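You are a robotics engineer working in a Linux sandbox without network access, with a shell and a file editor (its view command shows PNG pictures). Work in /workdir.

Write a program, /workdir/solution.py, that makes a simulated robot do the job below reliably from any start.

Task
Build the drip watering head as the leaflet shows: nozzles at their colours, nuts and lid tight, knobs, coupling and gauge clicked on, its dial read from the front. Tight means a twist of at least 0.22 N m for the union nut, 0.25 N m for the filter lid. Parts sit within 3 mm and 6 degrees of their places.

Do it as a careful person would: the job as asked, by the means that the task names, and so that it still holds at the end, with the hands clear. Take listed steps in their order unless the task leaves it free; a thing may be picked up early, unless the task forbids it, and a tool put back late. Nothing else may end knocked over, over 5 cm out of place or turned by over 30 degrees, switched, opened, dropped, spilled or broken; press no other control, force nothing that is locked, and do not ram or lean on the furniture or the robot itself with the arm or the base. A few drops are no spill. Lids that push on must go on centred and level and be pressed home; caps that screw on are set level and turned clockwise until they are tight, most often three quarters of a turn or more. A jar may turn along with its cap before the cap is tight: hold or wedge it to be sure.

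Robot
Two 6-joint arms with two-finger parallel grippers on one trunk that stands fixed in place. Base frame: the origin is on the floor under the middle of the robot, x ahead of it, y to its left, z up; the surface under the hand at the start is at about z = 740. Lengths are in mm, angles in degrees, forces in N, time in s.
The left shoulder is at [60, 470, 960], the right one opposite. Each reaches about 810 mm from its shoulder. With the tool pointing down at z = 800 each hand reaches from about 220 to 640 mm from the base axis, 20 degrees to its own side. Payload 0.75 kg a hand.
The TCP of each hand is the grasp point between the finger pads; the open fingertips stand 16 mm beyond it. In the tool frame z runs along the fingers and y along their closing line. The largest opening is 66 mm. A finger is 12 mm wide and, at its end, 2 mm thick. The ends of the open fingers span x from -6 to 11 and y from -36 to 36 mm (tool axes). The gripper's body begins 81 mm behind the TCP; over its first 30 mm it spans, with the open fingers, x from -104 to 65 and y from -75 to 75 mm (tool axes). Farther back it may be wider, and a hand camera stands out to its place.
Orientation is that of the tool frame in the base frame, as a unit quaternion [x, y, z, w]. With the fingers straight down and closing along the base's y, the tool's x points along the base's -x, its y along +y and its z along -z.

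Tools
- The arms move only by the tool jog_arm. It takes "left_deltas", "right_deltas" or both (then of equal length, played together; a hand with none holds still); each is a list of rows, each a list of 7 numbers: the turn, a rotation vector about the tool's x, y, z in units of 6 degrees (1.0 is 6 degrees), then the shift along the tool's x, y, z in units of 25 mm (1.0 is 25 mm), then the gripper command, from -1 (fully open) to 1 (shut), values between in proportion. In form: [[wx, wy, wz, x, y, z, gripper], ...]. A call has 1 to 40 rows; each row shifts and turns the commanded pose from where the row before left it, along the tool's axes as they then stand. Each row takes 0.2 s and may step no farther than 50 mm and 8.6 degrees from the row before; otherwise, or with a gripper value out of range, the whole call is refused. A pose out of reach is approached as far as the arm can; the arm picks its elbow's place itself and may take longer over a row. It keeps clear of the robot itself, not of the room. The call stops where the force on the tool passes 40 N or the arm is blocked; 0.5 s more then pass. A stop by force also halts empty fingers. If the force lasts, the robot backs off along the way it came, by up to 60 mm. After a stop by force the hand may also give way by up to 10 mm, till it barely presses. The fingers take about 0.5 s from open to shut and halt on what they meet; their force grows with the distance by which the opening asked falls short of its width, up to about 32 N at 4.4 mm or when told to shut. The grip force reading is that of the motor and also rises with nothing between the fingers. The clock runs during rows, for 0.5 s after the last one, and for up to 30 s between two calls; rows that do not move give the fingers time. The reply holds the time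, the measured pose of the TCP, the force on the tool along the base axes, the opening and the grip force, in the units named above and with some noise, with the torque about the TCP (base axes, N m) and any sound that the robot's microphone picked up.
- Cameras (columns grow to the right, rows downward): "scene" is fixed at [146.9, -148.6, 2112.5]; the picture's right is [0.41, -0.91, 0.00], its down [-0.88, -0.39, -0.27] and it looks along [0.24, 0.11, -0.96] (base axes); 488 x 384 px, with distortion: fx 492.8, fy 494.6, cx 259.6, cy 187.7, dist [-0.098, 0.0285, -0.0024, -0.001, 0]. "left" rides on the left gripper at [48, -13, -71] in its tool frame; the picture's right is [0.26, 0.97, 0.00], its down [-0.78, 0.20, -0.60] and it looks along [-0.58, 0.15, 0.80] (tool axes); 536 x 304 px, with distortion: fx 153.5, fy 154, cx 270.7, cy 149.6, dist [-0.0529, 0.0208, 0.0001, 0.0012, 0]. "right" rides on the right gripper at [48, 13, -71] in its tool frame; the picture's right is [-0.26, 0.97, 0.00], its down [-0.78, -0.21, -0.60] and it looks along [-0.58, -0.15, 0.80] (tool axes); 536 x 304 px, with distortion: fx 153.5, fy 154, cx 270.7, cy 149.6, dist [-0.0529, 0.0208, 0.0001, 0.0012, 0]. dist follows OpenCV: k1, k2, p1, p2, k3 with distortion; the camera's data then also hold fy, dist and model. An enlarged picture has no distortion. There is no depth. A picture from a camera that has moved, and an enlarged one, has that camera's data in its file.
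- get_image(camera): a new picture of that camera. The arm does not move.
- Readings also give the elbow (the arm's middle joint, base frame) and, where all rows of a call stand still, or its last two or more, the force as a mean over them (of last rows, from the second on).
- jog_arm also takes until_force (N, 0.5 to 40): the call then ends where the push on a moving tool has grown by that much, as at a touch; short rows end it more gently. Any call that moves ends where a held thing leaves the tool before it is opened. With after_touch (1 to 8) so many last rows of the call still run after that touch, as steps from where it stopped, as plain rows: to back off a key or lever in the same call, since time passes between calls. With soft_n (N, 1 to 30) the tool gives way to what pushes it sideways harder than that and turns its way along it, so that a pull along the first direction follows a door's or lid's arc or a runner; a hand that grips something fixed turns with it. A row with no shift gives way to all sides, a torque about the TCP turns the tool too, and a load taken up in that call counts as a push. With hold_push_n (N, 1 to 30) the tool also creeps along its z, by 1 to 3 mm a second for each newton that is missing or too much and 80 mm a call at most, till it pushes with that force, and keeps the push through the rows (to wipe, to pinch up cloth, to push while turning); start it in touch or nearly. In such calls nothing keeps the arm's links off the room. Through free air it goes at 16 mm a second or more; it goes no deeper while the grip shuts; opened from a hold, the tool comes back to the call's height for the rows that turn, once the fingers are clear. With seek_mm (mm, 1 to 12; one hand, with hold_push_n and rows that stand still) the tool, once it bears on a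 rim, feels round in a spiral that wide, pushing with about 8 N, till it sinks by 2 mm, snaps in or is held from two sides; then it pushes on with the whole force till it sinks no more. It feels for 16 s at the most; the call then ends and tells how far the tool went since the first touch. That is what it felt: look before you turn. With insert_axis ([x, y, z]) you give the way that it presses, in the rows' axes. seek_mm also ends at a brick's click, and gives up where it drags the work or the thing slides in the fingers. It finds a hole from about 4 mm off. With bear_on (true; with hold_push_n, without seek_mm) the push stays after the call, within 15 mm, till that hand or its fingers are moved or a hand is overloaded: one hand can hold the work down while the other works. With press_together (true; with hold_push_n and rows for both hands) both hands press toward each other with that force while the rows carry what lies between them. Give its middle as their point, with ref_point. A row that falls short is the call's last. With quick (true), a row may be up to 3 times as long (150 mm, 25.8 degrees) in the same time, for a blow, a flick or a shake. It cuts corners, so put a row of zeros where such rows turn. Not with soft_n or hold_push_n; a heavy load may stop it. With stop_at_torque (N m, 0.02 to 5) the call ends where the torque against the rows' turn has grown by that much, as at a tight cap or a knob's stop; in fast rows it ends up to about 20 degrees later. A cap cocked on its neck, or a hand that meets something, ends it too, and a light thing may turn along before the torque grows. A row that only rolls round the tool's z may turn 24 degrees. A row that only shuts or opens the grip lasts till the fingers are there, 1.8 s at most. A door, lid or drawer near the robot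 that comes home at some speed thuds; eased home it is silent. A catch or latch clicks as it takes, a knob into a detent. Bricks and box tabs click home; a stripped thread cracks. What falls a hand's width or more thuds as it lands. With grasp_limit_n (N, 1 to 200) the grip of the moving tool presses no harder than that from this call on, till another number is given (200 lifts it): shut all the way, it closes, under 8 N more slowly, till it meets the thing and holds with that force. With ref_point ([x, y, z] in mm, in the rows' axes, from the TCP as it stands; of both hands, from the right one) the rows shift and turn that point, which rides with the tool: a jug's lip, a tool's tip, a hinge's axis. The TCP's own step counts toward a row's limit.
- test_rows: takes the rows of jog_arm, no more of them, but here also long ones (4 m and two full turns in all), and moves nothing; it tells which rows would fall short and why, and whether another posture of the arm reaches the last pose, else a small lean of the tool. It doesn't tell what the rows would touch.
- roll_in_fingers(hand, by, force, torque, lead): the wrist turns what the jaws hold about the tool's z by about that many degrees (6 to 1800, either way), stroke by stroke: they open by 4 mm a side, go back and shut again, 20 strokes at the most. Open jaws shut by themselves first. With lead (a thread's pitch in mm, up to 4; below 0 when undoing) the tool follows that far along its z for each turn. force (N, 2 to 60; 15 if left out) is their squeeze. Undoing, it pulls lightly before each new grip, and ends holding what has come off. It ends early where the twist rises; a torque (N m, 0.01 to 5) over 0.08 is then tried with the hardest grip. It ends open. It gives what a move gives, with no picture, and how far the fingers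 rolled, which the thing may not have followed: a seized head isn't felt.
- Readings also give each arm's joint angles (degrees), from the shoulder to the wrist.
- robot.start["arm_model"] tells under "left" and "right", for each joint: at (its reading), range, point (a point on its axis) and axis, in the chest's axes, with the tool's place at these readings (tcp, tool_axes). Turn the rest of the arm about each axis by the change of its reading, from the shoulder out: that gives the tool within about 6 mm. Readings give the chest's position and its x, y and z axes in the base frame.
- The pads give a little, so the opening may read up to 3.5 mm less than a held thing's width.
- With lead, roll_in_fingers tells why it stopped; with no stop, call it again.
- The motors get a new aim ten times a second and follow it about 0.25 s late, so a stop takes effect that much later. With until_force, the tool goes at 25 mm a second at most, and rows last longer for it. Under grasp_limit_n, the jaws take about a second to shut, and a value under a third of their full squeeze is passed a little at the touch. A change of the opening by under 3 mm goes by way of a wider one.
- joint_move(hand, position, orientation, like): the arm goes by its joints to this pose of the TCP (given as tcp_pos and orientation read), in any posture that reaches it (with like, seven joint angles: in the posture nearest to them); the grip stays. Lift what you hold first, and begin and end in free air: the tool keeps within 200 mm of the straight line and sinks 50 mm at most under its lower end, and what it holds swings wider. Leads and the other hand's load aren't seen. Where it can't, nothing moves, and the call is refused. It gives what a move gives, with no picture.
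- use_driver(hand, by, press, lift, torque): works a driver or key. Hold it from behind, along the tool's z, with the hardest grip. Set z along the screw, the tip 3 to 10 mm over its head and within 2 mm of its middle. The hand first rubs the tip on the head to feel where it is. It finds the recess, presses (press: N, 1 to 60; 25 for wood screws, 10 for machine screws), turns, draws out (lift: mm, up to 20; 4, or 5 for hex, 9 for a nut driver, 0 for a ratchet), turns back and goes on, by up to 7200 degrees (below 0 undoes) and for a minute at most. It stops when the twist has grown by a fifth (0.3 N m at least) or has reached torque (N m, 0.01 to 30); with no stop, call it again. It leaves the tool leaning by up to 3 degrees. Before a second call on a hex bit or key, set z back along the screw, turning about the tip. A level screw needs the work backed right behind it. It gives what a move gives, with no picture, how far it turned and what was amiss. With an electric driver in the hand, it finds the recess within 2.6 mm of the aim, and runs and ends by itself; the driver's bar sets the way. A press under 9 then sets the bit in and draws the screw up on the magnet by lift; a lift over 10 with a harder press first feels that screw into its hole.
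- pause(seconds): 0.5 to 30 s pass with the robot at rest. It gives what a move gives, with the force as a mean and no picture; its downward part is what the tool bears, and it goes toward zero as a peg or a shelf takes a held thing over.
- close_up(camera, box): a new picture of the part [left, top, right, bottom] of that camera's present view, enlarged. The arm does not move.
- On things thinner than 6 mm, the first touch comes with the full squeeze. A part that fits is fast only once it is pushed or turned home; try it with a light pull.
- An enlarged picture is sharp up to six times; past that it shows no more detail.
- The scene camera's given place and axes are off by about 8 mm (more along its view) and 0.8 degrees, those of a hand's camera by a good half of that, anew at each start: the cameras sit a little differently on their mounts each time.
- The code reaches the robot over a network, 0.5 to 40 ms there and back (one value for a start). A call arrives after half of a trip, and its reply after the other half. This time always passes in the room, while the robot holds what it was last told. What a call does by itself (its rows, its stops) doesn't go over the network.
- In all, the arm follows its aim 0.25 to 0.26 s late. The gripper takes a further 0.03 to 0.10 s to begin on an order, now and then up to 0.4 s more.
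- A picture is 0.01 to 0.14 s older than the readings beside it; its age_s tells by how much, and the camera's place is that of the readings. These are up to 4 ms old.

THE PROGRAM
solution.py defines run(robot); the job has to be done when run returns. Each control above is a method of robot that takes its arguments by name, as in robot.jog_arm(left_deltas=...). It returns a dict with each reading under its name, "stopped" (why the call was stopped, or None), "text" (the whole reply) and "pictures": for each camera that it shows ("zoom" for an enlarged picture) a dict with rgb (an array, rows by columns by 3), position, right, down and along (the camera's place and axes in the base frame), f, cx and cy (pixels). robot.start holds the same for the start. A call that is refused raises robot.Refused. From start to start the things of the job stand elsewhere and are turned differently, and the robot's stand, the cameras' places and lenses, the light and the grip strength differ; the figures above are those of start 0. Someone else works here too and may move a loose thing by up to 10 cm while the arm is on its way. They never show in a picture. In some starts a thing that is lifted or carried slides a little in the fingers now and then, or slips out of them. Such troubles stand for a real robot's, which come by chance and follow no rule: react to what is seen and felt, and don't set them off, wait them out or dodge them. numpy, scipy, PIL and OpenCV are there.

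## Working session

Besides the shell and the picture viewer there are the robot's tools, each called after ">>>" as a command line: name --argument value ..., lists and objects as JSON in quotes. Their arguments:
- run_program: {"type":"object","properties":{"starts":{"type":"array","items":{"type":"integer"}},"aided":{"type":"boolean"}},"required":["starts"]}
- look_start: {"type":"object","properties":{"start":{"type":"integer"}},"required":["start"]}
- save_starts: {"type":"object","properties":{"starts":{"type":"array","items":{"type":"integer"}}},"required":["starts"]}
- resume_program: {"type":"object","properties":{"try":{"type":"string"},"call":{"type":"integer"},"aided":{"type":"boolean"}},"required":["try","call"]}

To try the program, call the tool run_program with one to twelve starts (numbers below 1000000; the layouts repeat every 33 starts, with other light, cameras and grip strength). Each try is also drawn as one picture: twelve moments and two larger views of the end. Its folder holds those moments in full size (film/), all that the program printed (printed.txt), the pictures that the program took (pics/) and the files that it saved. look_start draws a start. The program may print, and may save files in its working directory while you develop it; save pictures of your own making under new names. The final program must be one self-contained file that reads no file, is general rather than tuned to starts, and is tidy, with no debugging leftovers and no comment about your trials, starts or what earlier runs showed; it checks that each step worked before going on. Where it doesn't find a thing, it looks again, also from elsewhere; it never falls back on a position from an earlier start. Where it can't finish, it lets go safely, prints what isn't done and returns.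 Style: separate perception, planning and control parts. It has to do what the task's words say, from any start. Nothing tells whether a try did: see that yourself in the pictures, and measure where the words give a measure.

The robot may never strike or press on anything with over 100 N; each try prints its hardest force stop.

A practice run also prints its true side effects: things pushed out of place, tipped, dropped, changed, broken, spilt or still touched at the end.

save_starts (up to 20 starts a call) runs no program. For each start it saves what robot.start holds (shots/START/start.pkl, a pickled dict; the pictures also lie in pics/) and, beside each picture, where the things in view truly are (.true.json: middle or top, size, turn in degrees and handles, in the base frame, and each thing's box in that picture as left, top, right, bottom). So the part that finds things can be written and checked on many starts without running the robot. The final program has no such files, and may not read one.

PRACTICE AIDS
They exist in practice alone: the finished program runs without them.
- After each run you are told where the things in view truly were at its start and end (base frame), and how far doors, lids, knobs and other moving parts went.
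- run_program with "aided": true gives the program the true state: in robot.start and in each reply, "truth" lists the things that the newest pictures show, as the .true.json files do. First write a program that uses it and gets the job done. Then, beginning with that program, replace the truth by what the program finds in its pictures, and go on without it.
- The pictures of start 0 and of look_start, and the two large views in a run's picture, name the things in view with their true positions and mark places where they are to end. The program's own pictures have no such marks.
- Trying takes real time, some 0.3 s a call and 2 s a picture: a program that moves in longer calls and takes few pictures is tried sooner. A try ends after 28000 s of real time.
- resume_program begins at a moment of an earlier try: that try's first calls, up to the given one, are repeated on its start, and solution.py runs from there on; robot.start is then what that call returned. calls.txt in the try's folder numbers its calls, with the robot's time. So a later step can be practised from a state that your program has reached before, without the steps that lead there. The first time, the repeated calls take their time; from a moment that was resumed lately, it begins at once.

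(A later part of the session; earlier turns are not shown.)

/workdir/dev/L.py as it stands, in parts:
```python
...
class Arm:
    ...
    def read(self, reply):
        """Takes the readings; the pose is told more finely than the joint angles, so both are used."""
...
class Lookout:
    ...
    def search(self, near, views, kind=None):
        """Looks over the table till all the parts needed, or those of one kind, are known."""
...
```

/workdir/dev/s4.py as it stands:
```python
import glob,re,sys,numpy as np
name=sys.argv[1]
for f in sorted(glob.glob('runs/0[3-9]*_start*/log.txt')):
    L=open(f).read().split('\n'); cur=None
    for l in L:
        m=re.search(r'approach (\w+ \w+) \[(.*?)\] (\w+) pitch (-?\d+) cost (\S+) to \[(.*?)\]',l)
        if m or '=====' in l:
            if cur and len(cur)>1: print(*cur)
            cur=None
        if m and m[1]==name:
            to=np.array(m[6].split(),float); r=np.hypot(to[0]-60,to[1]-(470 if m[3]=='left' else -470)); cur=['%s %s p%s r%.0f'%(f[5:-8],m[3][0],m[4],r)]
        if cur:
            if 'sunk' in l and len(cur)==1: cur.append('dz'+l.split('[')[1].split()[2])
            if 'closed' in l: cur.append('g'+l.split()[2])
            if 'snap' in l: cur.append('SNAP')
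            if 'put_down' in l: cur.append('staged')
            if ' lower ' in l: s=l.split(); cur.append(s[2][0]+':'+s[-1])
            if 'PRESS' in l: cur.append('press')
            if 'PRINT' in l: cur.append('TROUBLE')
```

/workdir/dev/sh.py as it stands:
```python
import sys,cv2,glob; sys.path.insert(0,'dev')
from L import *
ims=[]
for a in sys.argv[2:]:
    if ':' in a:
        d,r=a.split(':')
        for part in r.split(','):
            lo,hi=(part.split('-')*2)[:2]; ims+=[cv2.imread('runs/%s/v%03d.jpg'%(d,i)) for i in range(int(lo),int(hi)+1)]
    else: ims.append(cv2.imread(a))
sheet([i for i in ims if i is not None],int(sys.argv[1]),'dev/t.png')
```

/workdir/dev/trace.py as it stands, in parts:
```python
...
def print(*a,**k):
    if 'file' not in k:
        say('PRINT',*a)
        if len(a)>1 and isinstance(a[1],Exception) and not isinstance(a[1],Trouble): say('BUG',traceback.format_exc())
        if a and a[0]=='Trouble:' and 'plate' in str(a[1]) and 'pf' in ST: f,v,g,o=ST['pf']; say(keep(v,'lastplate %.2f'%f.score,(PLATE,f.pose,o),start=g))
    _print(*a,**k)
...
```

```bash
cd /workdir; for d in runs/037_start*; do echo "== $d"; grep 'PRINT' $d/log.txt | cut -c1-150; done
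```

```text
== runs/037_start231
== runs/037_start237
 536.9 PRINT Trouble: the fingers closed to 28 mm on the hose coupling
 647.0 PRINT Trouble: the right hand cannot reach [384.  97. 843.]
1392.2 PRINT Trouble: the union nut is not seen any more
== runs/037_start239
 745.5 PRINT Trouble: the fingers closed to 28 mm on the hose coupling
== runs/037_start246
 656.5 PRINT Trouble: the hose coupling is not seen in its place
== runs/037_start247
  67.3 PRINT Trouble: the plate is not to be found
 138.5 PRINT Trouble: the plate is not to be found
 206.1 PRINT Trouble: the plate is not to be found
 276.8 PRINT Trouble: the plate is not to be found
 344.8 PRINT Trouble: the plate is not to be found
 415.4 PRINT Trouble: the plate is not to be found
 419.2 PRINT Not done: filter screen
 419.2 PRINT Not done: filter gasket
 419.2 PRINT Not done: filter lid
 419.2 PRINT Not done: hose coupling
 419.2 PRINT Not done: pressure gauge
 419.2 PRINT Not done: valve knob
 419.2 PRINT Not done: valve knob
 419.2 PRINT Not done: valve knob
 419.2 PRINT Not done: rubber seal
 419.2 PRINT Not done: rubber seal
 419.2 PRINT Not done: rubber seal
 419.2 PRINT Not done: red nozzle
 419.2 PRINT Not done: blue nozzle
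 419.2 PRINT Not done: yellow nozzle
 419.2 PRINT Not done: union nut
 419.2 PRINT Not done: union nut
 419.2 PRINT Not done: union nut
== runs/037_start248
  66.5 PRINT Trouble: the plate is not to be found
 136.2 PRINT Trouble: the plate is not to be found
 203.2 PRINT Trouble: the plate is not to be found
 273.0 PRINT Trouble: the plate is not to be found
 340.5 PRINT Trouble: the plate is not to be found
 410.4 PRINT Trouble: the plate is not to be found
 414.4 PRINT Not done: filter screen
 414.4 PRINT Not done: filter gasket
 414.4 PRINT Not done: filter lid
 414.4 PRINT Not done: hose coupling
 414.4 PRINT Not done: pressure gauge
 414.4 PRINT Not done: valve knob
 414.4 PRINT Not done: valve knob
 414.4 PRINT Not done: valve knob
 414.4 PRINT Not done: rubber seal
 414.4 PRINT Not done: rubber seal
 414.4 PRINT Not done: rubber seal
 414.4 PRINT Not done: red nozzle
 414.4 PRINT Not done: blue nozzle
 414.4 PRINT Not done: yellow nozzle
 414.4 PRINT Not done: union nut
 414.4 PRINT Not done: union nut
 414.4 PRINT Not done: union nut
== runs/037_start249
 306.3 PRINT Trouble: the fingers closed to 0 mm on the filter gasket
1291.8 PRINT Trouble: the fingers closed to 32 mm on the union nut
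1339.3 PRINT Trouble: the fingers closed to 32 mm on the union nut
== runs/037_start250
 169.6 PRINT Trouble: stopped in row 6 (left hand): the held thing left the tool; the commanded pose is now the measured one
 215.8 PRINT Trouble: stopped in row 6 (left hand): the held thing left the tool; the commanded pose is now the measured one
 264.1 PRINT Trouble: stopped in row 6 (left hand): the held thing left the tool; the commanded pose is now the measured one
 310.5 PRINT Trouble: stopped in row 6 (left hand): the held thing left the tool; the commanded pose is now the measured one
 406.3 PRINT Trouble: stopped in row 6 (left hand): the held thing left the tool; the commanded pose is now the measured one
1041.9 PRINT Trouble: stopped in row 4 (left hand): the held thing left the tool; the commanded pose is now the measured one
== runs/037_start251
== runs/037_start252
 299.0 PRINT Trouble: stopped in row 4 (right hand): the held thing left the tool; the commanded pose is now the measured one
 604.4 PRINT Trouble: stopped in row 8 (right hand): the held thing left the tool; the commanded pose is now the measured one
== runs/037_start258
== runs/037_start263
 485.2 PRINT Trouble: the fingers closed to 28 mm on the hose coupling
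 511.1 PRINT Trouble: the fingers closed to 28 mm on the hose coupling
1190.0 PRINT Trouble: the union nut is not seen any more
```

```bash
cd /workdir; awk '$1>1255 && $1<1385' runs/037_start249/log.txt | cut -c1-190 | grep -v 'roll ' ; echo; awk '$1>1370 && $1<1425' runs/037_start237/log.txt | cut -c1-190| grep -v 'roll '; echo;  awk '$1>1170 && $1<1225' runs/037_start263/log.txt | cut -c1-190| grep -v 'roll '
```

```text
1259.0   lower True 91.3(-1.5,1.1) 83.4(-0.2,0.8) 75.2(-0.3,0.7) 67.9(0.6,0.6) 62.1(1.0,1.2) 57.9(-1.7,1.4) 55.6(-1.0,0.5) 54.6(-1.3,0.4) 54.5(-1.3,0.5) 54.5(-1.3,0.5)F3/10
1263.4   plate 0.89 315 d [ 0.1  0.6  0.1  0.1 -0.1  0.1]  v218
1263.4   SEATED True True 0.96 74 [-0.6  0.8  0.8  0.6  0.3]  v219
1263.4  screw
1278.3   plate 0.85 410 d [-0.2 -1.5  1.5 -0.   0.1 -0.3] fresh v220
1280.4   plate 0.86 313 d [ 1.1  1.2  1.9  0.4  0.3 -0.1]  v221
1287.7   sunk [-1.3 -0.3 -2.  -0.4  0.3 -0.1]
1291.8   closed 32.0 32.9
1291.8 PRINT Trouble: the fingers closed to 32 mm on the union nut
1291.8 RECOVER call 895 
1291.8    right [336. -30. 800.] 32.0 v222
1312.6 find_plate 0.00 0 [0. 0. 0.] v223
1312.6 ===== union nut 0.0 call 905 real 1590
1320.2   plate 0.83 376 d [ 0.5  0.   1.9  0.6 -0.1  0.3]  v224
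1320.2   SEATED True True 0.93 68 [ 0.5  0.3  0.4 -0.7 -1. ]  v225
1320.2  screw
1326.1   plate 0.85 391 d [ 0.3  0.7  1.3 -0.   0.2 -0.3] fresh v226
1327.9   plate 0.86 335 d [ 0.5 -0.3  1.1  0.2  0.3 -0.1]  v227
1334.3   sunk [ 0.  -0.6 -0.5 -0.2 -0.   0. ]
1337.9   settle [-0.7  1.   1.7  0.3  0.2  0.3]
1339.3   closed 31.7 33.1
1339.3 PRINT Trouble: the fingers closed to 32 mm on the union nut
1339.3 RECOVER call 922 
1339.3    right [336. -28. 802.] 31.7 v228
1360.2 find_plate 0.00 0 [0. 0. 0.] v229
1360.2 ===== union nut 0.0 call 932 real 1638
1367.8   plate 0.84 385 d [ 0.4 -0.3  0.9 -0.4  0.5  0.1]  v230
1367.8   SEATED True True 0.93 75 [-0.6 -0.6  0.8  1.1  0.6]  v231
1367.8  screw
1373.7   plate 0.84 419 d [-1.2 -1.2  0.7 -0.1  0.1 -0.1] fresh v232
1375.5   plate 0.84 341 d [ 0.4 -0.6  0.5 -0.   0.2 -0.1]  v233
1381.0   sunk [-0.3 -0.5 -3.3 -0.2  0.   0. ]

1370.9    ! jog_arm stopped in row 37 (left hand): the torque grew by the amount asked; the commanded pose is now the measured one []
1376.6   closed 34.6 32.9
1383.4  turned 1098 True
1383.4   plate 0.93 250 d [-0.9  0.2 -1.  -0.4  0.2 -0.1]  v220
1383.4   SEATED True True 0.76 68 [ 0.9 -1.   0.8  2.1 -3.2]  v221
1383.4 ===== union nut 0.0 call 986 real 1751
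1383.4  approach union nut [569. 343. 760.] left pitch 0 cost 0.0 to [266.   6. 798.]
1390.2   part union nut 0.96 at [567.7 341.5 744.1] tilt 0 d [-1.1 -1.2 -7.5] v222
1392.2   part union nut 0.00 at [578.5 348.9 741.6] tilt 0 d [10.8  7.5 -2.6] v223
1392.2 PRINT Trouble: the union nut is not seen any more
1392.2 RECOVER call 990 
1392.2    left [568. 338. 780.] 53.9 v224
1403.1 find_plate 0.78 350 [330.  13. 742.] v225
1406.4   plate 0.83 503 d [-4.8 -0.5  0.6 -0.1 -0.  -0.4] fresh v226
1406.4   SEATED True True 0.90 58 [-0.2  0.8  2.1  0.7  1.3]  v227
1406.4 ===== union nut 0.0 call 1000 real 1774
1406.4  approach union nut [568. 341. 752.] left pitch 0 cost 0.0 to [267.   6. 798.]
1411.3   part union nut 0.00 at [579.4 314.2 745. ] tilt 0 d [ 11.7 -27.2   0.9] v228
1411.3 find_parts ['nut 0.90 [565 415 754]', 'nut 0.89 [524 315 752]'] v229
1411.3  approach union nut [524. 315. 752.] left pitch 0 cost 0.0 to [267.   6. 798.]
1414.0   part union nut 0.96 at [523.9 314.8 744.3] tilt 0 d [-0.  -0.4  0.2] v230
1416.0   part union nut 0.97 at [523.4 314.7 743.7] tilt 1 d [-0.5 -0.1 -0.6] v231
1417.4   settle [-0.1  0.8 -1.2  0.2  0.3  0.2]
1420.3   sunk [-1.4 -0.6 -1.5 -0.1  0.3  0.3]
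1421.2   closed 34.6 32.8
1424.4   held 0.99 153 change [ 1.   0.   0.3 -0.3  0.7 -0. ] gap 34.6 v232
1424.4  insert 0.0

1181.4  turned 1107 True
1181.4   plate 0.88 232 d [ 0.2  0.   0.1 -0.4 -0.2  0.2]  v194
1181.4   SEATED True True 0.85 73 [ 0.6 -1.2  0.7  1.7 -2.4]  v195
1181.4 ===== union nut 0.0 call 840 real 1497
1181.4  approach union nut [568. 257. 761.] left pitch 0 cost 0.0 to [254. -14. 798.]
1187.9   part union nut 0.94 at [567.9 258.1 751.2] tilt 0 d [ 0.2  1.1 -1.8] v196
1190.0   part union nut 0.00 at [573.6 264.  750.4] tilt 0 d [ 5.7  5.9 -0.8] v197
1190.0 PRINT Trouble: the union nut is not seen any more
1190.0 RECOVER call 844 
1190.0    left [571. 255. 791.] 53.8 v198
1203.9 find_plate 0.79 392 [313. -12. 740.] v199
1207.2   plate 0.83 483 d [-0.9 -0.  -0.   0.3 -0.2  0. ]  v200
1207.2   SEATED True True 0.84 55 [-0.1  0.5  1.9 -1.4  0.1]  v201
1207.2 ===== union nut 0.0 call 855 real 1523
1207.2  approach union nut [568. 258. 759.] left pitch 0 cost 0.0 to [253. -15. 798.]
1215.2   part union nut 0.00 at [585.9 230.4 756.2] tilt 0 d [ 18.  -27.6   5. ] v202
1215.2 find_parts ['nut 0.91 [575 319 759]'] v203
1218.2 find_parts ['nut 0.92 [576 319 763]'] v204
1220.3 find_parts ['nut 1.00 [633 184 761]', 'nut 1.00 [575 318 761]'] v205
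1220.3  approach union nut [575. 318. 761.] left pitch 0 cost 0.0 to [253. -15. 798.]
1223.7   part union nut 0.89 at [575.3 319.6 751.6] tilt 0 d [ 0.7  1.2 -1.6] v206
```

```bash
cd /workdir; awk '$1>130 && $1<480' runs/037_start250/log.txt | cut -c1-220 | grep -v 'roll \|plate 0\|find_plate'
```

```text
 136.8 find_parts ['nut 0.97 [581 288 759]', 'nut 1.00 [578 156 756]', 'nut 1.00 [559 213 759]', 'nozzle 0.74 [511 232 766]', 'seal 0.97 [445 303 751]', 'seal 1.00 [445 232 754]', 'seal 1.00 [445 160 750]', 'knob 0.88 [6
 136.8 READY Mark(x=np.float64(410.5414794271673), y=np.float64(-69.61717262832937), z=740.0, yaw=np.float64(-1.5754038197147904)) ['red', 'blue', 'yellow'] 17 ['lid 1.00 [ 548 -268  763]', 'nut 1.00 [578 156 756]', 'nut
 136.8 ===== filter screen 0 call 75 real 149
 136.8  drag [-80.54  59.62   0.  ] Mark(x=np.float64(410.5414794271673), y=np.float64(-69.61717262832937), z=740.0, yaw=np.float64(-1.5754038197147904))
 146.9   settle [ 1.3 -1.5 -2.1 -0.8 -0.7  0. ]
 149.9   sunk [ 1.1 -0.   0.2  0.4  0.1 -0.1]
 153.1   settle [ 0.6  1.4 -4.  -0.1 -0.2 -0.2]
 158.1   sunk [ 0.2  0.9  0.   0.  -0.3  0. ]
 161.4    pull [(array([329.,   4., 796.]), 31.7, [15.8, -23.8, -11.6]), (array([ 482., -124.,  789.]), 26.2, [11.5, 4.4, -8.3])]
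 163.8    ! jog_arm stopped in row 6 (left hand): the held thing left the tool; the commanded pose is now the measured one []
 169.6 PRINT Trouble: stopped in row 6 (left hand): the held thing left the tool; the commanded pose is now the measured one
 169.6 RECOVER call 95 
 169.6    left [316.  29. 872.] 46.7 v36
 169.6    right [ 473. -120.  869.] 41.3 v37
 186.7 ===== filter screen 0 call 106 real 202
 186.7  drag [-70.02  49.52   0.  ] Mark(x=np.float64(400.0185407415045), y=np.float64(-59.51905754728346), z=740.0, yaw=np.float64(-2.8808833631584374))
 199.1   sunk [-0.1  0.9 -0.6  0.4  0.3  0.2]
 205.4   sunk [-0.7 -0.2 -0.5 -0.1  0.   0. ]
 208.7    pull [(array([319.,  17., 798.]), 31.7, [15.7, -23.7, -11.7]), (array([ 468., -117.,  789.]), 25.8, [18.7, 12.4, -7.3])]
 210.4    ! jog_arm stopped in row 6 (left hand): the held thing left the tool; the commanded pose is now the measured one []
 215.8 PRINT Trouble: stopped in row 6 (left hand): the held thing left the tool; the commanded pose is now the measured one
 215.8 RECOVER call 123 
 215.8    left [308.  35. 877.] 46.6 v41
 215.8    right [ 466. -117.  866.] 40.8 v42
 233.0 ===== filter screen 0 call 134 real 254
 233.0  drag [-63.23  44.53   0.  ] Mark(x=np.float64(393.22576633605365), y=np.float64(-54.52682182673299), z=740.0, yaw=np.float64(-4.0326545825456455))
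 243.4   settle [ 0.6 -0.7 -0.5 -0.3 -0.2  0. ]
 248.8   sunk [ 0.1  0.2 -0.6  0.1 -0.  -0.2]
 253.8   sunk [-0.5  0.8  0.1 -0.   0.1 -0.1]
 256.9    pull [(array([315.,  21., 797.]), 31.7, [15.6, -21.8, -12.6]), (array([ 460., -113.,  783.]), 26.2, [18.1, 12.3, -11.4])]
 258.7    ! jog_arm stopped in row 6 (left hand): the held thing left the tool; the commanded pose is now the measured one []
 264.1 PRINT Trouble: stopped in row 6 (left hand): the held thing left the tool; the commanded pose is now the measured one
 264.1 RECOVER call 153 
 264.1    left [306.  41. 878.] 46.1 v46
 264.1    right [ 456. -111.  863.] 41.3 v47
 281.2 ===== filter screen 0 call 164 real 309
 281.2  drag [-55.34  38.01   0.  ] Mark(x=np.float64(385.33973722577724), y=np.float64(-48.00721652776981), z=740.0, yaw=np.float64(-4.985491245453768))
 295.2   sunk [-0.3  0.2 -2.6  0.2  0.  -0.2]
 295.2   settle [-0.3 -0.8  0.8  0.1 -0.1  0.2]
 299.3   sunk [ 0.2 -0.4 -1.  -0.1  0.   0.2]
 302.6    pull [(array([308.,  29., 797.]), 31.7, [14.7, -20.7, -11.5]), (array([ 451., -109.,  788.]), 26.1, [16.5, 12.1, -10.4])]
 304.8    ! jog_arm stopped in row 6 (left hand): the held thing left the tool; the commanded pose is now the measured one []
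 310.5 PRINT Trouble: stopped in row 6 (left hand): the held thing left the tool; the commanded pose is now the measured one
 310.5 RECOVER call 180 
 310.5    left [299.  50. 879.] 46.6 v51
 310.5    right [ 442. -106.  867.] 41.1 v52
 324.4 ===== filter screen 0 call 190 real 353
 324.4  drag [-42.48  29.47   0.  ] Mark(x=np.float64(372.475610326605), y=np.float64(-39.470040576494924), z=740.0, yaw=np.float64(-6.323824250968129))
 337.0   sunk [-0.1  0.5  0.3  0.4  0.2 -0. ]
 343.5   sunk [-0.2  0.9 -0.8  0.1 -0.   0.2]
 346.8    pull [(array([298.,  38., 805.]), 15.4, [13.8, -20.6, -8.1]), (array([ 441., -103.,  788.]), 26.2, [16.5, 10.9, -10.0])]
 352.2  dragged Mark(x=np.float64(368.398372775318), y=np.float64(-36.78462092038712), z=740.0, yaw=np.float64(-6.288264038747175))
 367.3 gains left [0.99 1.   1.03] 1
 375.1 gains right [1.04 1.   0.99] 1
 375.1  drag [-39.36  28.48   0.  ] Mark(x=np.float64(369.3628826458113), y=np.float64(-38.47596054981038), z=740.0, yaw=np.float64(-6.5354963675256625))
 389.2   sunk [ 0.3  0.  -1.4 -0.2 -0.2  0.1]
 395.3   sunk [-0.5 -0.8  0.4 -0.2  0.4 -0.2]
 398.6    pull [(array([295.,  41., 796.]), 31.5, [13.8, -20.1, -6.0]), (array([ 435., -100.,  790.]), 26.2, [13.3, 9.6, -9.9])]
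 400.8    ! jog_arm stopped in row 6 (left hand): the held thing left the tool; the commanded pose is now the measured one []
 406.3 PRINT Trouble: stopped in row 6 (left hand): the held thing left the tool; the commanded pose is now the measured one
 406.3 RECOVER call 234 
 406.3    left [286.  69. 873.] 46.1 v61
 406.3    right [425. -96. 869.] 41.3 v62
 423.2 ===== filter screen 0 call 245 real 455
 423.2  drag [-27.45  29.07   0.  ] Mark(x=np.float64(357.45326985058693), y=np.float64(-29.071941180389203), z=740.0, yaw=np.float64(-8.014404130018606))
 433.7   settle [-1.4  1.6 -1.4  0.1 -0.4  0.2]
 437.8   sunk [-0.6  1.4 -1.5  0.2  0.1 -0. ]
 446.0   sunk [ 1.   1.2  0.4  0.1 -0.  -0. ]
 449.1    pull [(array([438.,  34., 788.]), 28.0, [19.1, -22.2, -12.4]), (array([269., -68., 790.]), 25.9, [-4.9, -17.5, 8.5])]
 450.6    pull [(array([428.,  49., 790.]), 27.8, [18.2, -19.1, -10.6]), (array([264., -58., 789.]), 26.1, [-1.1, -15.7, 2.9])]
 452.4    pull [(array([418.,  58., 791.]), 27.5, [17.0, -15.5, -7.1]), (array([255., -50., 789.]), 26.1, [5.5, -13.2, 5.7])]
 453.7    pull [(array([418.,  58., 791.]), 27.5, [-4.7, 11.6, 11.0]), (array([255., -50., 789.]), 26.1, [8.6, -18.6, 5.4])]
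 459.7  dragged Mark(x=np.float64(336.8965635902166), y=np.float64(-1.6683751126890662), z=740.0, yaw=np.float64(-7.892386254021924))
 474.8 gains left [0.99 1.   1.03] 1
```

```bash
cd /workdir; python3 dev/sh.py 3 037_start249:220-222,227,228,233 037_start263:196-198 037_start250:34-37 && echo ok
```

```text
ok
```

View /workdir/dev/t.png

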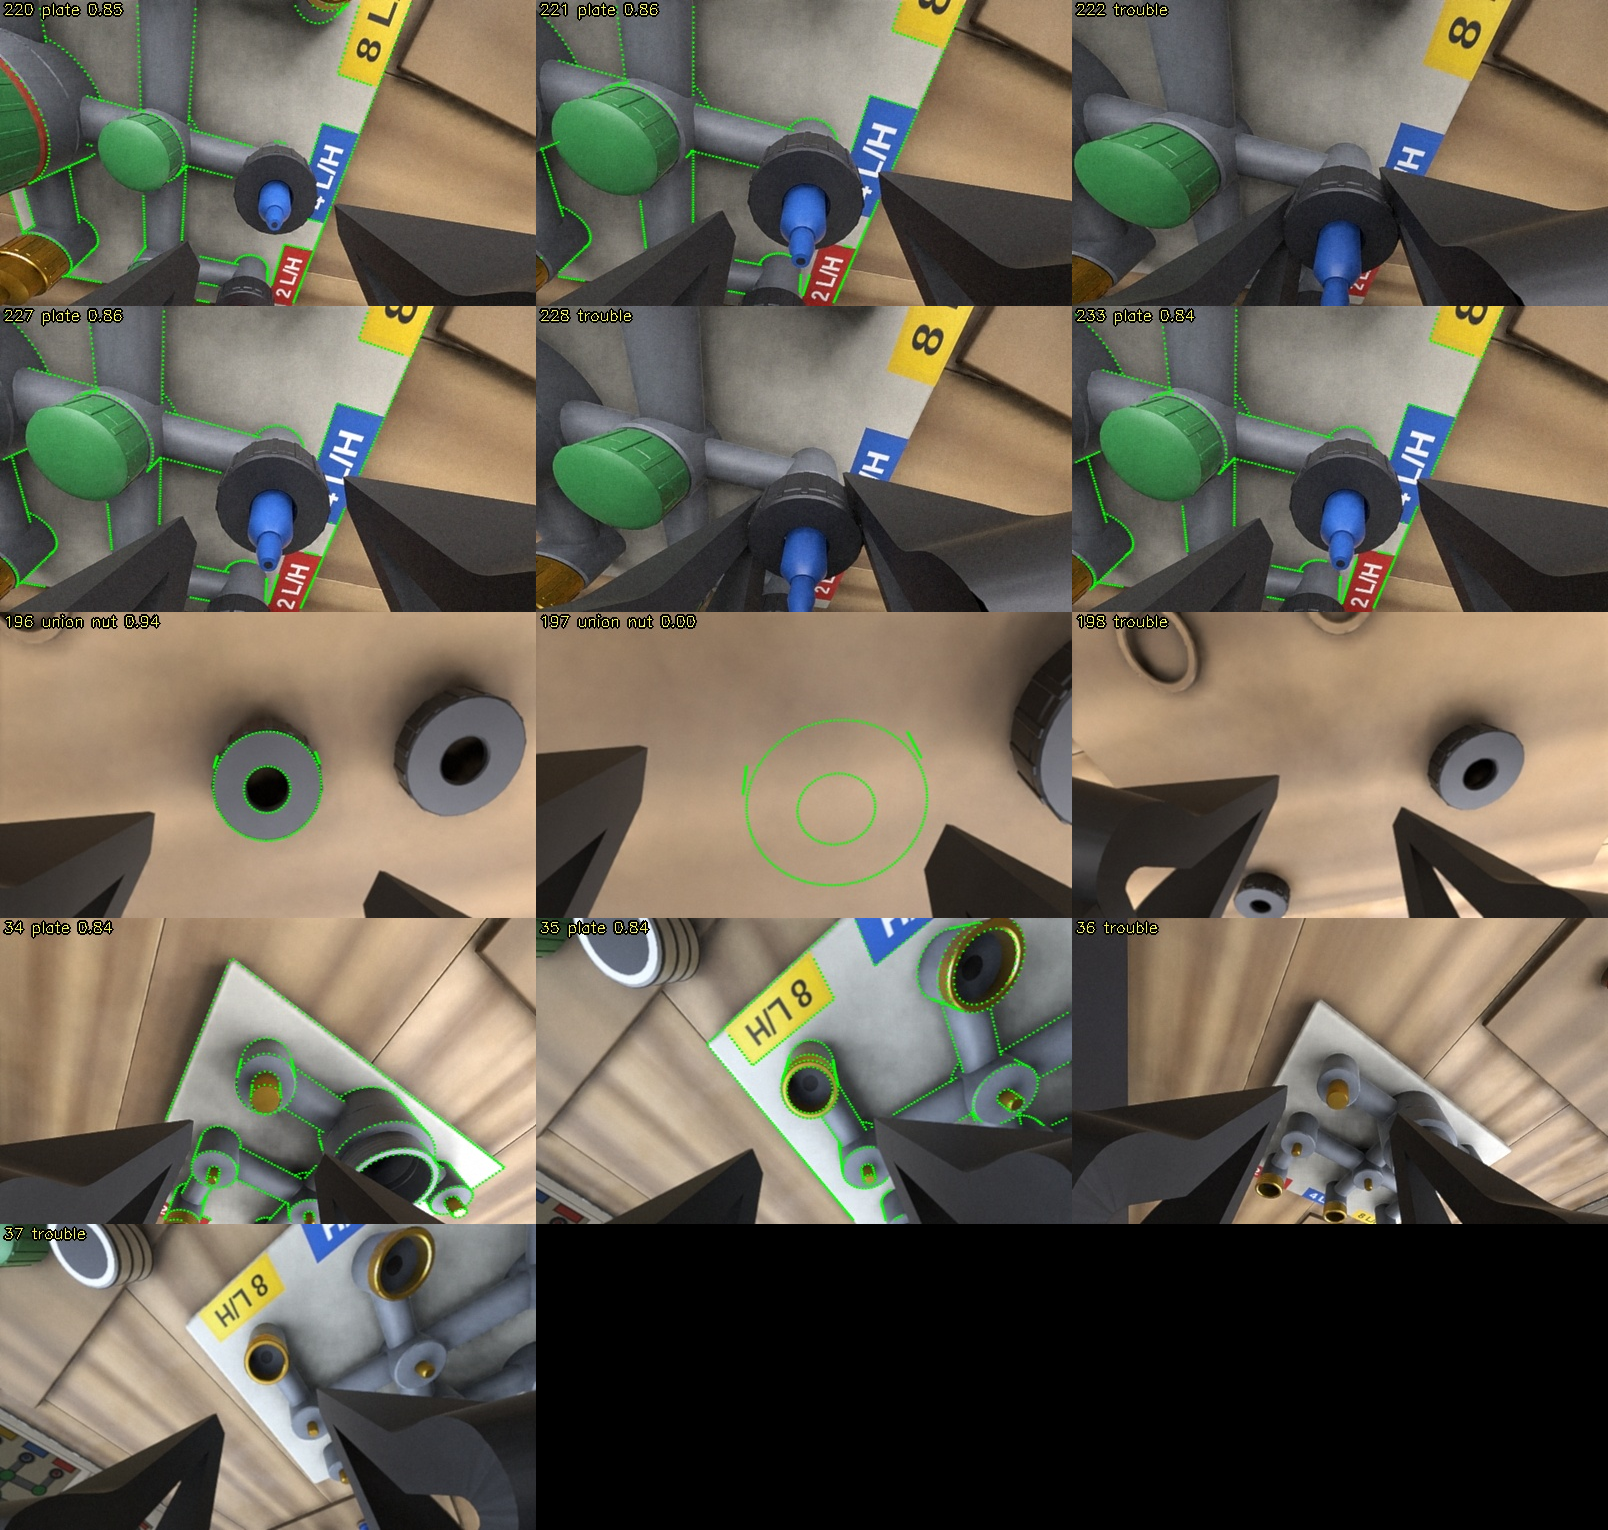

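```bash
cd /workdir; cat > dev/s5.py <<'E'
import glob,re,collections
R=[]
for f in sorted(glob.glob('runs/0[2-9][0-9]_start*/log.txt')):
    L=open(f).read().split('\n'); i=0
    while i<len(L):
        if ' drag [' in L[i]:
            j=i+1; pulls=[]; slip=None
            while j<len(L) and 'dragged' not in L[j] and 'RECOVER' not in L[j]:
                if '   pull' in L[j]:
                    m=re.findall(r'array\(\[(.*?)\]\), ([\d.]+), \[(.*?)\]',L[j]); pulls.append([(eval('['+a+']'),float(g),eval('['+F+']')) for a,g,F in m])
                m=re.search(r'\((\w+) hand\): the held',L[j])
                if m: slip=m.group(1)
                j+=1
            if pulls and len(pulls[0])==2:
                for k,h in enumerate(('left','right')):
                    s=slip==h or min(p[k][1] for p in pulls)<20
                    R.append((round(pulls[0][k][1]/2.0)*2,int(pulls[0][k][0][2]//4*4),s,f.split('/')[1],h))
            i=j
        i+=1
C=collections.defaultdict(list)
for g,z,s,f,h in R: C[g,z].append((s,f))
for k in sorted(C): print(k,len(C[k]),'slips',sum(s for s,_ in C[k]),sorted({f for s,f in C[k] if s}))
E
python3 dev/s5.py; python3 dev/s4.py 'hose coupling' | tail -40
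```

```text
(16, 804) 1 slips 1 ['037_start250']
(26, 776) 1 slips 0 []
(26, 780) 11 slips 0 []
(26, 784) 12 slips 0 []
(26, 788) 56 slips 1 ['034_start226']
(26, 792) 2 slips 0 []
(26, 796) 1 slips 0 []
(28, 784) 7 slips 0 []
(28, 788) 29 slips 0 []
(28, 796) 1 slips 1 ['031_start115']
(30, 792) 2 slips 0 []
(30, 796) 7 slips 2 ['033_start200', '034_start226']
(32, 784) 13 slips 0 []
(32, 788) 25 slips 0 []
(32, 796) 8 slips 6 ['031_start133', '037_start250']
033_start205 r p15 r593 dz-0.4 g23.6
033_start207 r p0 r400 dz-0.9 g23.6
033_start212 r p0 r466 dz-0.2 g23.6
034_start220 r p0 r532 dz0.5 g23.7 SNAP T:44.3(-0.8,0.9)F15/19
034_start221 r p30 r663 dz-1.4 g23.4 F:48.7(-4.6,-0.0)F24/28 F:63.4(-3.9,3.1)F6/22 F:65.9(0.6,-0.9) F:48.0(-4.9,-0.5)F21/22 TROUBLE TROUBLE
034_start221 r p30 r663 dz-0.6 g23.8 T:47.5(-4.0,-0.1)F24/25 press SNAP
034_start222 r p30 r665 dz-0.4 g24.0 T:47.4(-4.0,0.2)F24/19 press SNAP
034_start223 r p0 r479 dz-2. g23.8 TROUBLE
034_start223 r p0 r479 dz-0.5 g23.8 SNAP T:42.9(-1.2,-0.6)F15/17
034_start224 r p30 r661 dz0.2 g23.7 F:53.6(-4.6,0.2)F12/7 TROUBLE staged
034_start224 r p30 r663 dz0.2 g23.7 T:48.7(-2.9,0.4)F21/33 press SNAP
034_start225 r p30 r670 dz-0.2 g23.8 F:65.8(2.9,-0.2) F:56.2(-4.6,-0.1)F6/19 TROUBLE staged
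034_start225 r p30 r670 dz-0.3 g23.5 F:46.0(-5.8,-0.1)F21/27 SNAP T:45.6(-3.0,-0.3)F18/16
034_start226 r p0 r455 dz-0.7 g23.6 staged
034_start226 l p10 r457 dz0.1 g23.8 TROUBLE
034_start226 l p10 r456 dz-1.8 g23.6 SNAP T:44.7(-2.4,-0.5)F21/22
034_start227 r p30 r673 dz-0.3 g23.7 F:53.3(-4.4,-0.9)F9/8 TROUBLE staged
034_start227 r p30 r676 dz0.3 g23.7 T:48.6(-3.5,-1.3)F21/24 press SNAP
034_start228 r p30 r678 dz-0. g23.8 TROUBLE
034_start228 r p-50 r385 dz-2.6 g23.8 staged
034_start228 r p30 r679 dz-0.1 g23.8 T:48.4(-3.4,1.0)F24/26 press SNAP
034_start229 r p30 r667 dz-1.1 g23.5 T:46.6(-3.6,0.4)F24/25 SNAP
037_start231 r p30 r668 dz-1.7 g23.4 T:47.6(-4.5,1.1)F18/26 press SNAP
037_start237 r p30 r649 dz-1.5 g28.0 gTrouble: TROUBLE
037_start237 r p30 r654 dz0.3 g23.8 F:63.0(-2.2,-1.8)F6/11 F:57.1(-5.6,0.2)F9/8 F:63.7(2.5,1.0) F:72.5(1.4,-0.2) TROUBLE staged
037_start237 r p30 r654 dz-0.1 g23.4 T:48.5(-4.3,-0.1)F24/23 press SNAP
037_start239 r p10 r585 dz-2.8 g28.2 gTrouble: TROUBLE
037_start239 r p10 r587 dz-0.9 g23.6 SNAP T:46.1(-0.6,0.3)F15/17
037_start246 r p30 r650 dz-1. g23.5 T:54.3(-4.7,-0.3)F6/13 press TROUBLE
037_start246 l p10 r369 dz0.9 g23.5 SNAP T:44.8(-0.9,0.3)F18/21
037_start249 r p15 r601 dz-0.6 g23.8 T:49.0(-3.1,-2.1)F24/28 press SNAP
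037_start250 r p10 r572 dz-0.5 g23.8 T:47.2(-1.6,0.2)F24/25 press SNAP
037_start251 r p0 r366 dz-0.9 g23.6 staged
037_start251 r p0 r389 dz-2.2 g23.6 staged
037_start251 l p30 r466 dz0.5 g23.6 SNAP T:43.5(-1.4,0.2)F12/19
037_start252 r p30 r670 dz0.5 g23.7 SNAP T:45.9(-1.7,-0.0)F12/15
037_start258 r p30 r671 dz-0.7 g23.6 T:48.5(-4.3,-0.1)F21/17 press SNAP
037_start263 r p20 r623 dz-1.6 g28.0 gTrouble: TROUBLE
037_start263 r p20 r624 dz-1.8 g28.0 gTrouble: TROUBLE
037_start263 r p20 r624 dz0.1 g23.8 T:48.0(-3.3,0.3)F24/25 press SNAP
```

```bash
cd /workdir; python3 dev/s4.py 'pressure gauge' | tail -22; python3 dev/s4.py 'valve knob' | tail -62 | cut -c1-110
```

```text
034_start223 r p20 r414 dz-0.7 g42.5 staged
034_start223 r p15 r612 dz-1.9 g42.5 SNAP T:46.2(-0.4,0.1)F6/3 SNAP
034_start224 r p25 r541 dz-0.6 g42.3 TROUBLE
034_start224 r p15 r542 dz-1. g42.0 SNAP T:46.6(-0.9,0.9)F3/3
034_start225 r p20 r541 dz-2.5 g42.6 SNAP T:46.9(-0.9,-0.5)
034_start226 r p25 r570 dz-1.7 g42.8 SNAP T:46.0(-0.7,1.0)F6/9
034_start227 r p30 r556 dz0.3 g42.2 TROUBLE
034_start228 r p20 r549 dz-1.4 g42.6 SNAP T:46.5(-1.3,0.8)F6/3
034_start229 r p20 r530 dz-1. g42.3 TROUBLE
034_start229 r p15 r528 dz-1.6 g42.6 SNAP T:45.9(-0.8,0.6)F9/1
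037_start231 r p15 r533 dz-0.9 g42.5 SNAP T:46.3(-1.2,0.6)F3/3
037_start237 r p5 r533 dz0.5 g42.3 SNAP T:45.7(-0.7,0.7)
037_start239 r p10 r467 dz2.4 g42.5 SNAP T:46.4(-0.8,0.5)F6/9
037_start246 r p30 r455 dz-0.2 g42.8 staged
037_start246 l p10 r464 dz-0.8 g42.5 SNAP T:46.4(-0.9,-0.9)F9/7
037_start249 r p30 r668 dz-2.5 g42.6 F:58.9(2.7,-0.3) SNAP T:47.5(-0.7,0.4)
037_start250 r p25 r635 dz-0.4 g42.9 F:58.5(1.4,-1.6)F6/18 SNAP T:46.7(-1.7,0.4)F3/8
037_start251 r p20 r551 dz-0.6 g42.4 SNAP T:46.6(-0.4,0.5)
037_start252 r p20 r550 dz-3.2 g42.9 TROUBLE
037_start252 r p15 r548 dz0.1 g42.2 SNAP T:46.3(-1.0,0.8)F6/13
037_start258 r p20 r541 dz-0.1 g42.7 SNAP T:46.8(-1.2,-0.2)F3/5
037_start263 r p10 r499 dz0.1 g42.5 SNAP T:45.5(-0.7,0.8)F3/7
034_start222 l p15 r510 dz0.4 g26.4 SNAP T:47.1(0.8,-0.4)
034_start222 l p10 r581 dz-4.3 g26.8 SNAP T:47.5(-0.2,-0.1)F12/7
034_start223 l p15 r569 dz-2.4 g26.5 SNAP T:47.1(0.5,0.1)
034_start223 l p15 r497 dz-0.5 g26.5 SNAP T:46.8(0.4,0.4)
034_start223 l p10 r424 dz-0.1 g27.0 SNAP T:46.6(0.6,-0.4)
034_start224 l p20 r441 dz-3. g26.4 TROUBLE
034_start224 l p-40 r358 dz-2. g26.4 staged
034_start224 l p0 r441 dz0.5 g26.4 SNAP T:47.3(0.1,-0.4)F3/5
034_start224 l p15 r509 dz-0. g26.4 SNAP T:47.1(0.3,-0.0)
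034_start224 l p10 r581 dz-2.9 g27.0 SNAP T:47.6(0.0,0.0)F9/7
034_start225 l p15 r434 dz-3.7 g26.6 SNAP T:46.8(1.1,-0.6)
034_start225 l p10 r500 dz0.5 g26.9 SNAP T:47.0(-0.0,-0.3)
034_start225 l p10 r569 dz0.5 g26.9 SNAP T:47.4(-0.0,-0.1)F9/8
034_start226 l p15 r407 dz-0.9 g26.6 TROUBLE
034_start226 l p140 r313 TROUBLE
034_start227 l p40 r390 dz4.9 g23.0 gTrouble: TROUBLE
034_start227 l p40 r390 dz4.5 g23.7 staged
034_start227 l p0 r456 dz8.4 TROUBLE
034_start227 l p0 r457 dz8.2 TROUBLE
034_start227 l p0 r456 dz8.4 TROUBLE
034_start227 l p0 r525 dz8.3 TROUBLE
034_start227 l p0 r524 dz8.2 g25.0 F:65.9(0.8,1.1) F:65.6(1.0,0.9) F:66.0(0.2,1.3) F:57.9(3.1,9.7) SNAP T:47.4
034_start227 l p35 r595 dz5.5 g23.4 SNAP T:48.3(-0.5,-0.0)F12/14
034_start228 l p20 r427 TROUBLE
034_start228 l p20 r429 dz-0. g27.1 TROUBLE
034_start228 l p10 r429 dz-2.1 g26.7 SNAP T:46.9(0.6,-0.1)
034_start228 l p15 r494 dz-3. g27.1 SNAP T:47.2(0.5,-0.2)
034_start228 l p10 r564 dz-2.8 g27.1 SNAP T:47.4(0.2,0.1)
034_start229 l p20 r442 TROUBLE
034_start229 l p25 r444 dz-1.9 g26.7 SNAP T:47.1(0.6,0.1)
034_start229 l p10 r503 dz0.1 g26.4 SNAP T:46.9(0.7,0.3)
034_start229 l p10 r568 dz0. g27.0 SNAP T:47.4(0.2,0.3)
037_start231 l p20 r435 dz-2. g27.0 SNAP T:47.1(0.3,-0.1)
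037_start231 l p15 r497 dz-0.9 g26.6 SNAP T:47.3(0.1,-0.3)
037_start231 l p10 r564 dz2.6 g27.0 SNAP T:47.3(0.6,0.1)
037_start237 l p15 r460 dz0.6 g26.6 SNAP T:46.9(0.5,-0.6)
037_start237 l p10 r529 dz-0.5 g26.9 SNAP T:46.9(-0.5,-0.8)F12/9
037_start237 l p15 r603 dz-3.3 g26.2 SNAP T:47.1(0.8,-0.4)
037_start239 l p30 r518 dz-0.7 g26.4 SNAP T:47.7(0.5,-0.2)F3/5
037_start239 l p20 r590 dz-0.9 g26.4 SNAP T:47.7(0.3,0.0)F9/24
037_start239 l p30 r662 dz-0.5 g26.4 SNAP T:48.1(0.4,0.0)
037_start246 l p15 r425 dz-1.3 g26.5 SNAP T:46.8(-0.0,0.2)F6/8
037_start246 l p10 r463 dz-2.1 g26.5 SNAP T:47.2(0.4,-0.2)F9/9
037_start246 l p5 r512 dz0.6 g26.2 SNAP T:47.3(0.2,-0.4)
037_start249 l p15 r480 dz-1.6 g26.4 SNAP T:47.0(0.2,0.8)F12/8
037_start249 l p15 r517 dz-1. g26.4 SNAP T:48.1(-0.1,0.0)F6/4
037_start249 l p10 r564 dz1.8 g27.1 SNAP T:47.9(-0.1,-0.2)F6/8
037_start250 l p15 r508 dz0.3 g26.6 SNAP T:46.6(0.6,0.0)F3/10
037_start250 l p25 r549 dz-1. g27.0 SNAP T:47.5(0.9,-0.0)
037_start250 l p15 r597 dz-1.9 g26.6 SNAP T:47.4(-0.0,-0.3)
037_start251 l p15 r427 dz1.3 g26.4 SNAP T:46.9(1.1,-0.2)
037_start251 l p15 r493 dz0.4 g26.4 SNAP T:47.0(0.2,-0.3)F9/6
037_start251 l p5 r564 dz-3.2 g26.8 SNAP T:47.4(-0.2,0.5)
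037_start252 l p15 r430 dz0. g26.6 SNAP T:47.3(0.6,0.1)
037_start252 l p15 r499 dz0.3 g27.0 SNAP T:47.1(0.7,-0.3)
037_start252 l p10 r571 dz-0.4 g27.0 SNAP T:47.0(0.2,0.0)F6/9
037_start258 l p15 r434 dz1.3 g26.5 SNAP T:47.0(0.9,-0.5)
037_start258 l p10 r499 dz0.4 g27.0 SNAP T:47.1(0.2,-0.4)
037_start258 l p10 r569 dz0.3 g27.0 SNAP T:47.4(-0.0,-0.0)F6/13
037_start263 l p20 r477 dz-1. g26.5 SNAP T:47.3(0.7,-0.0)
037_start263 l p15 r546 dz-1.5 g26.5 SNAP T:47.6(0.3,-0.4)F3/4
037_start263 l p20 r617 dz-0.6 g26.5 SNAP T:46.9(-0.0,-0.1)F15/14
```

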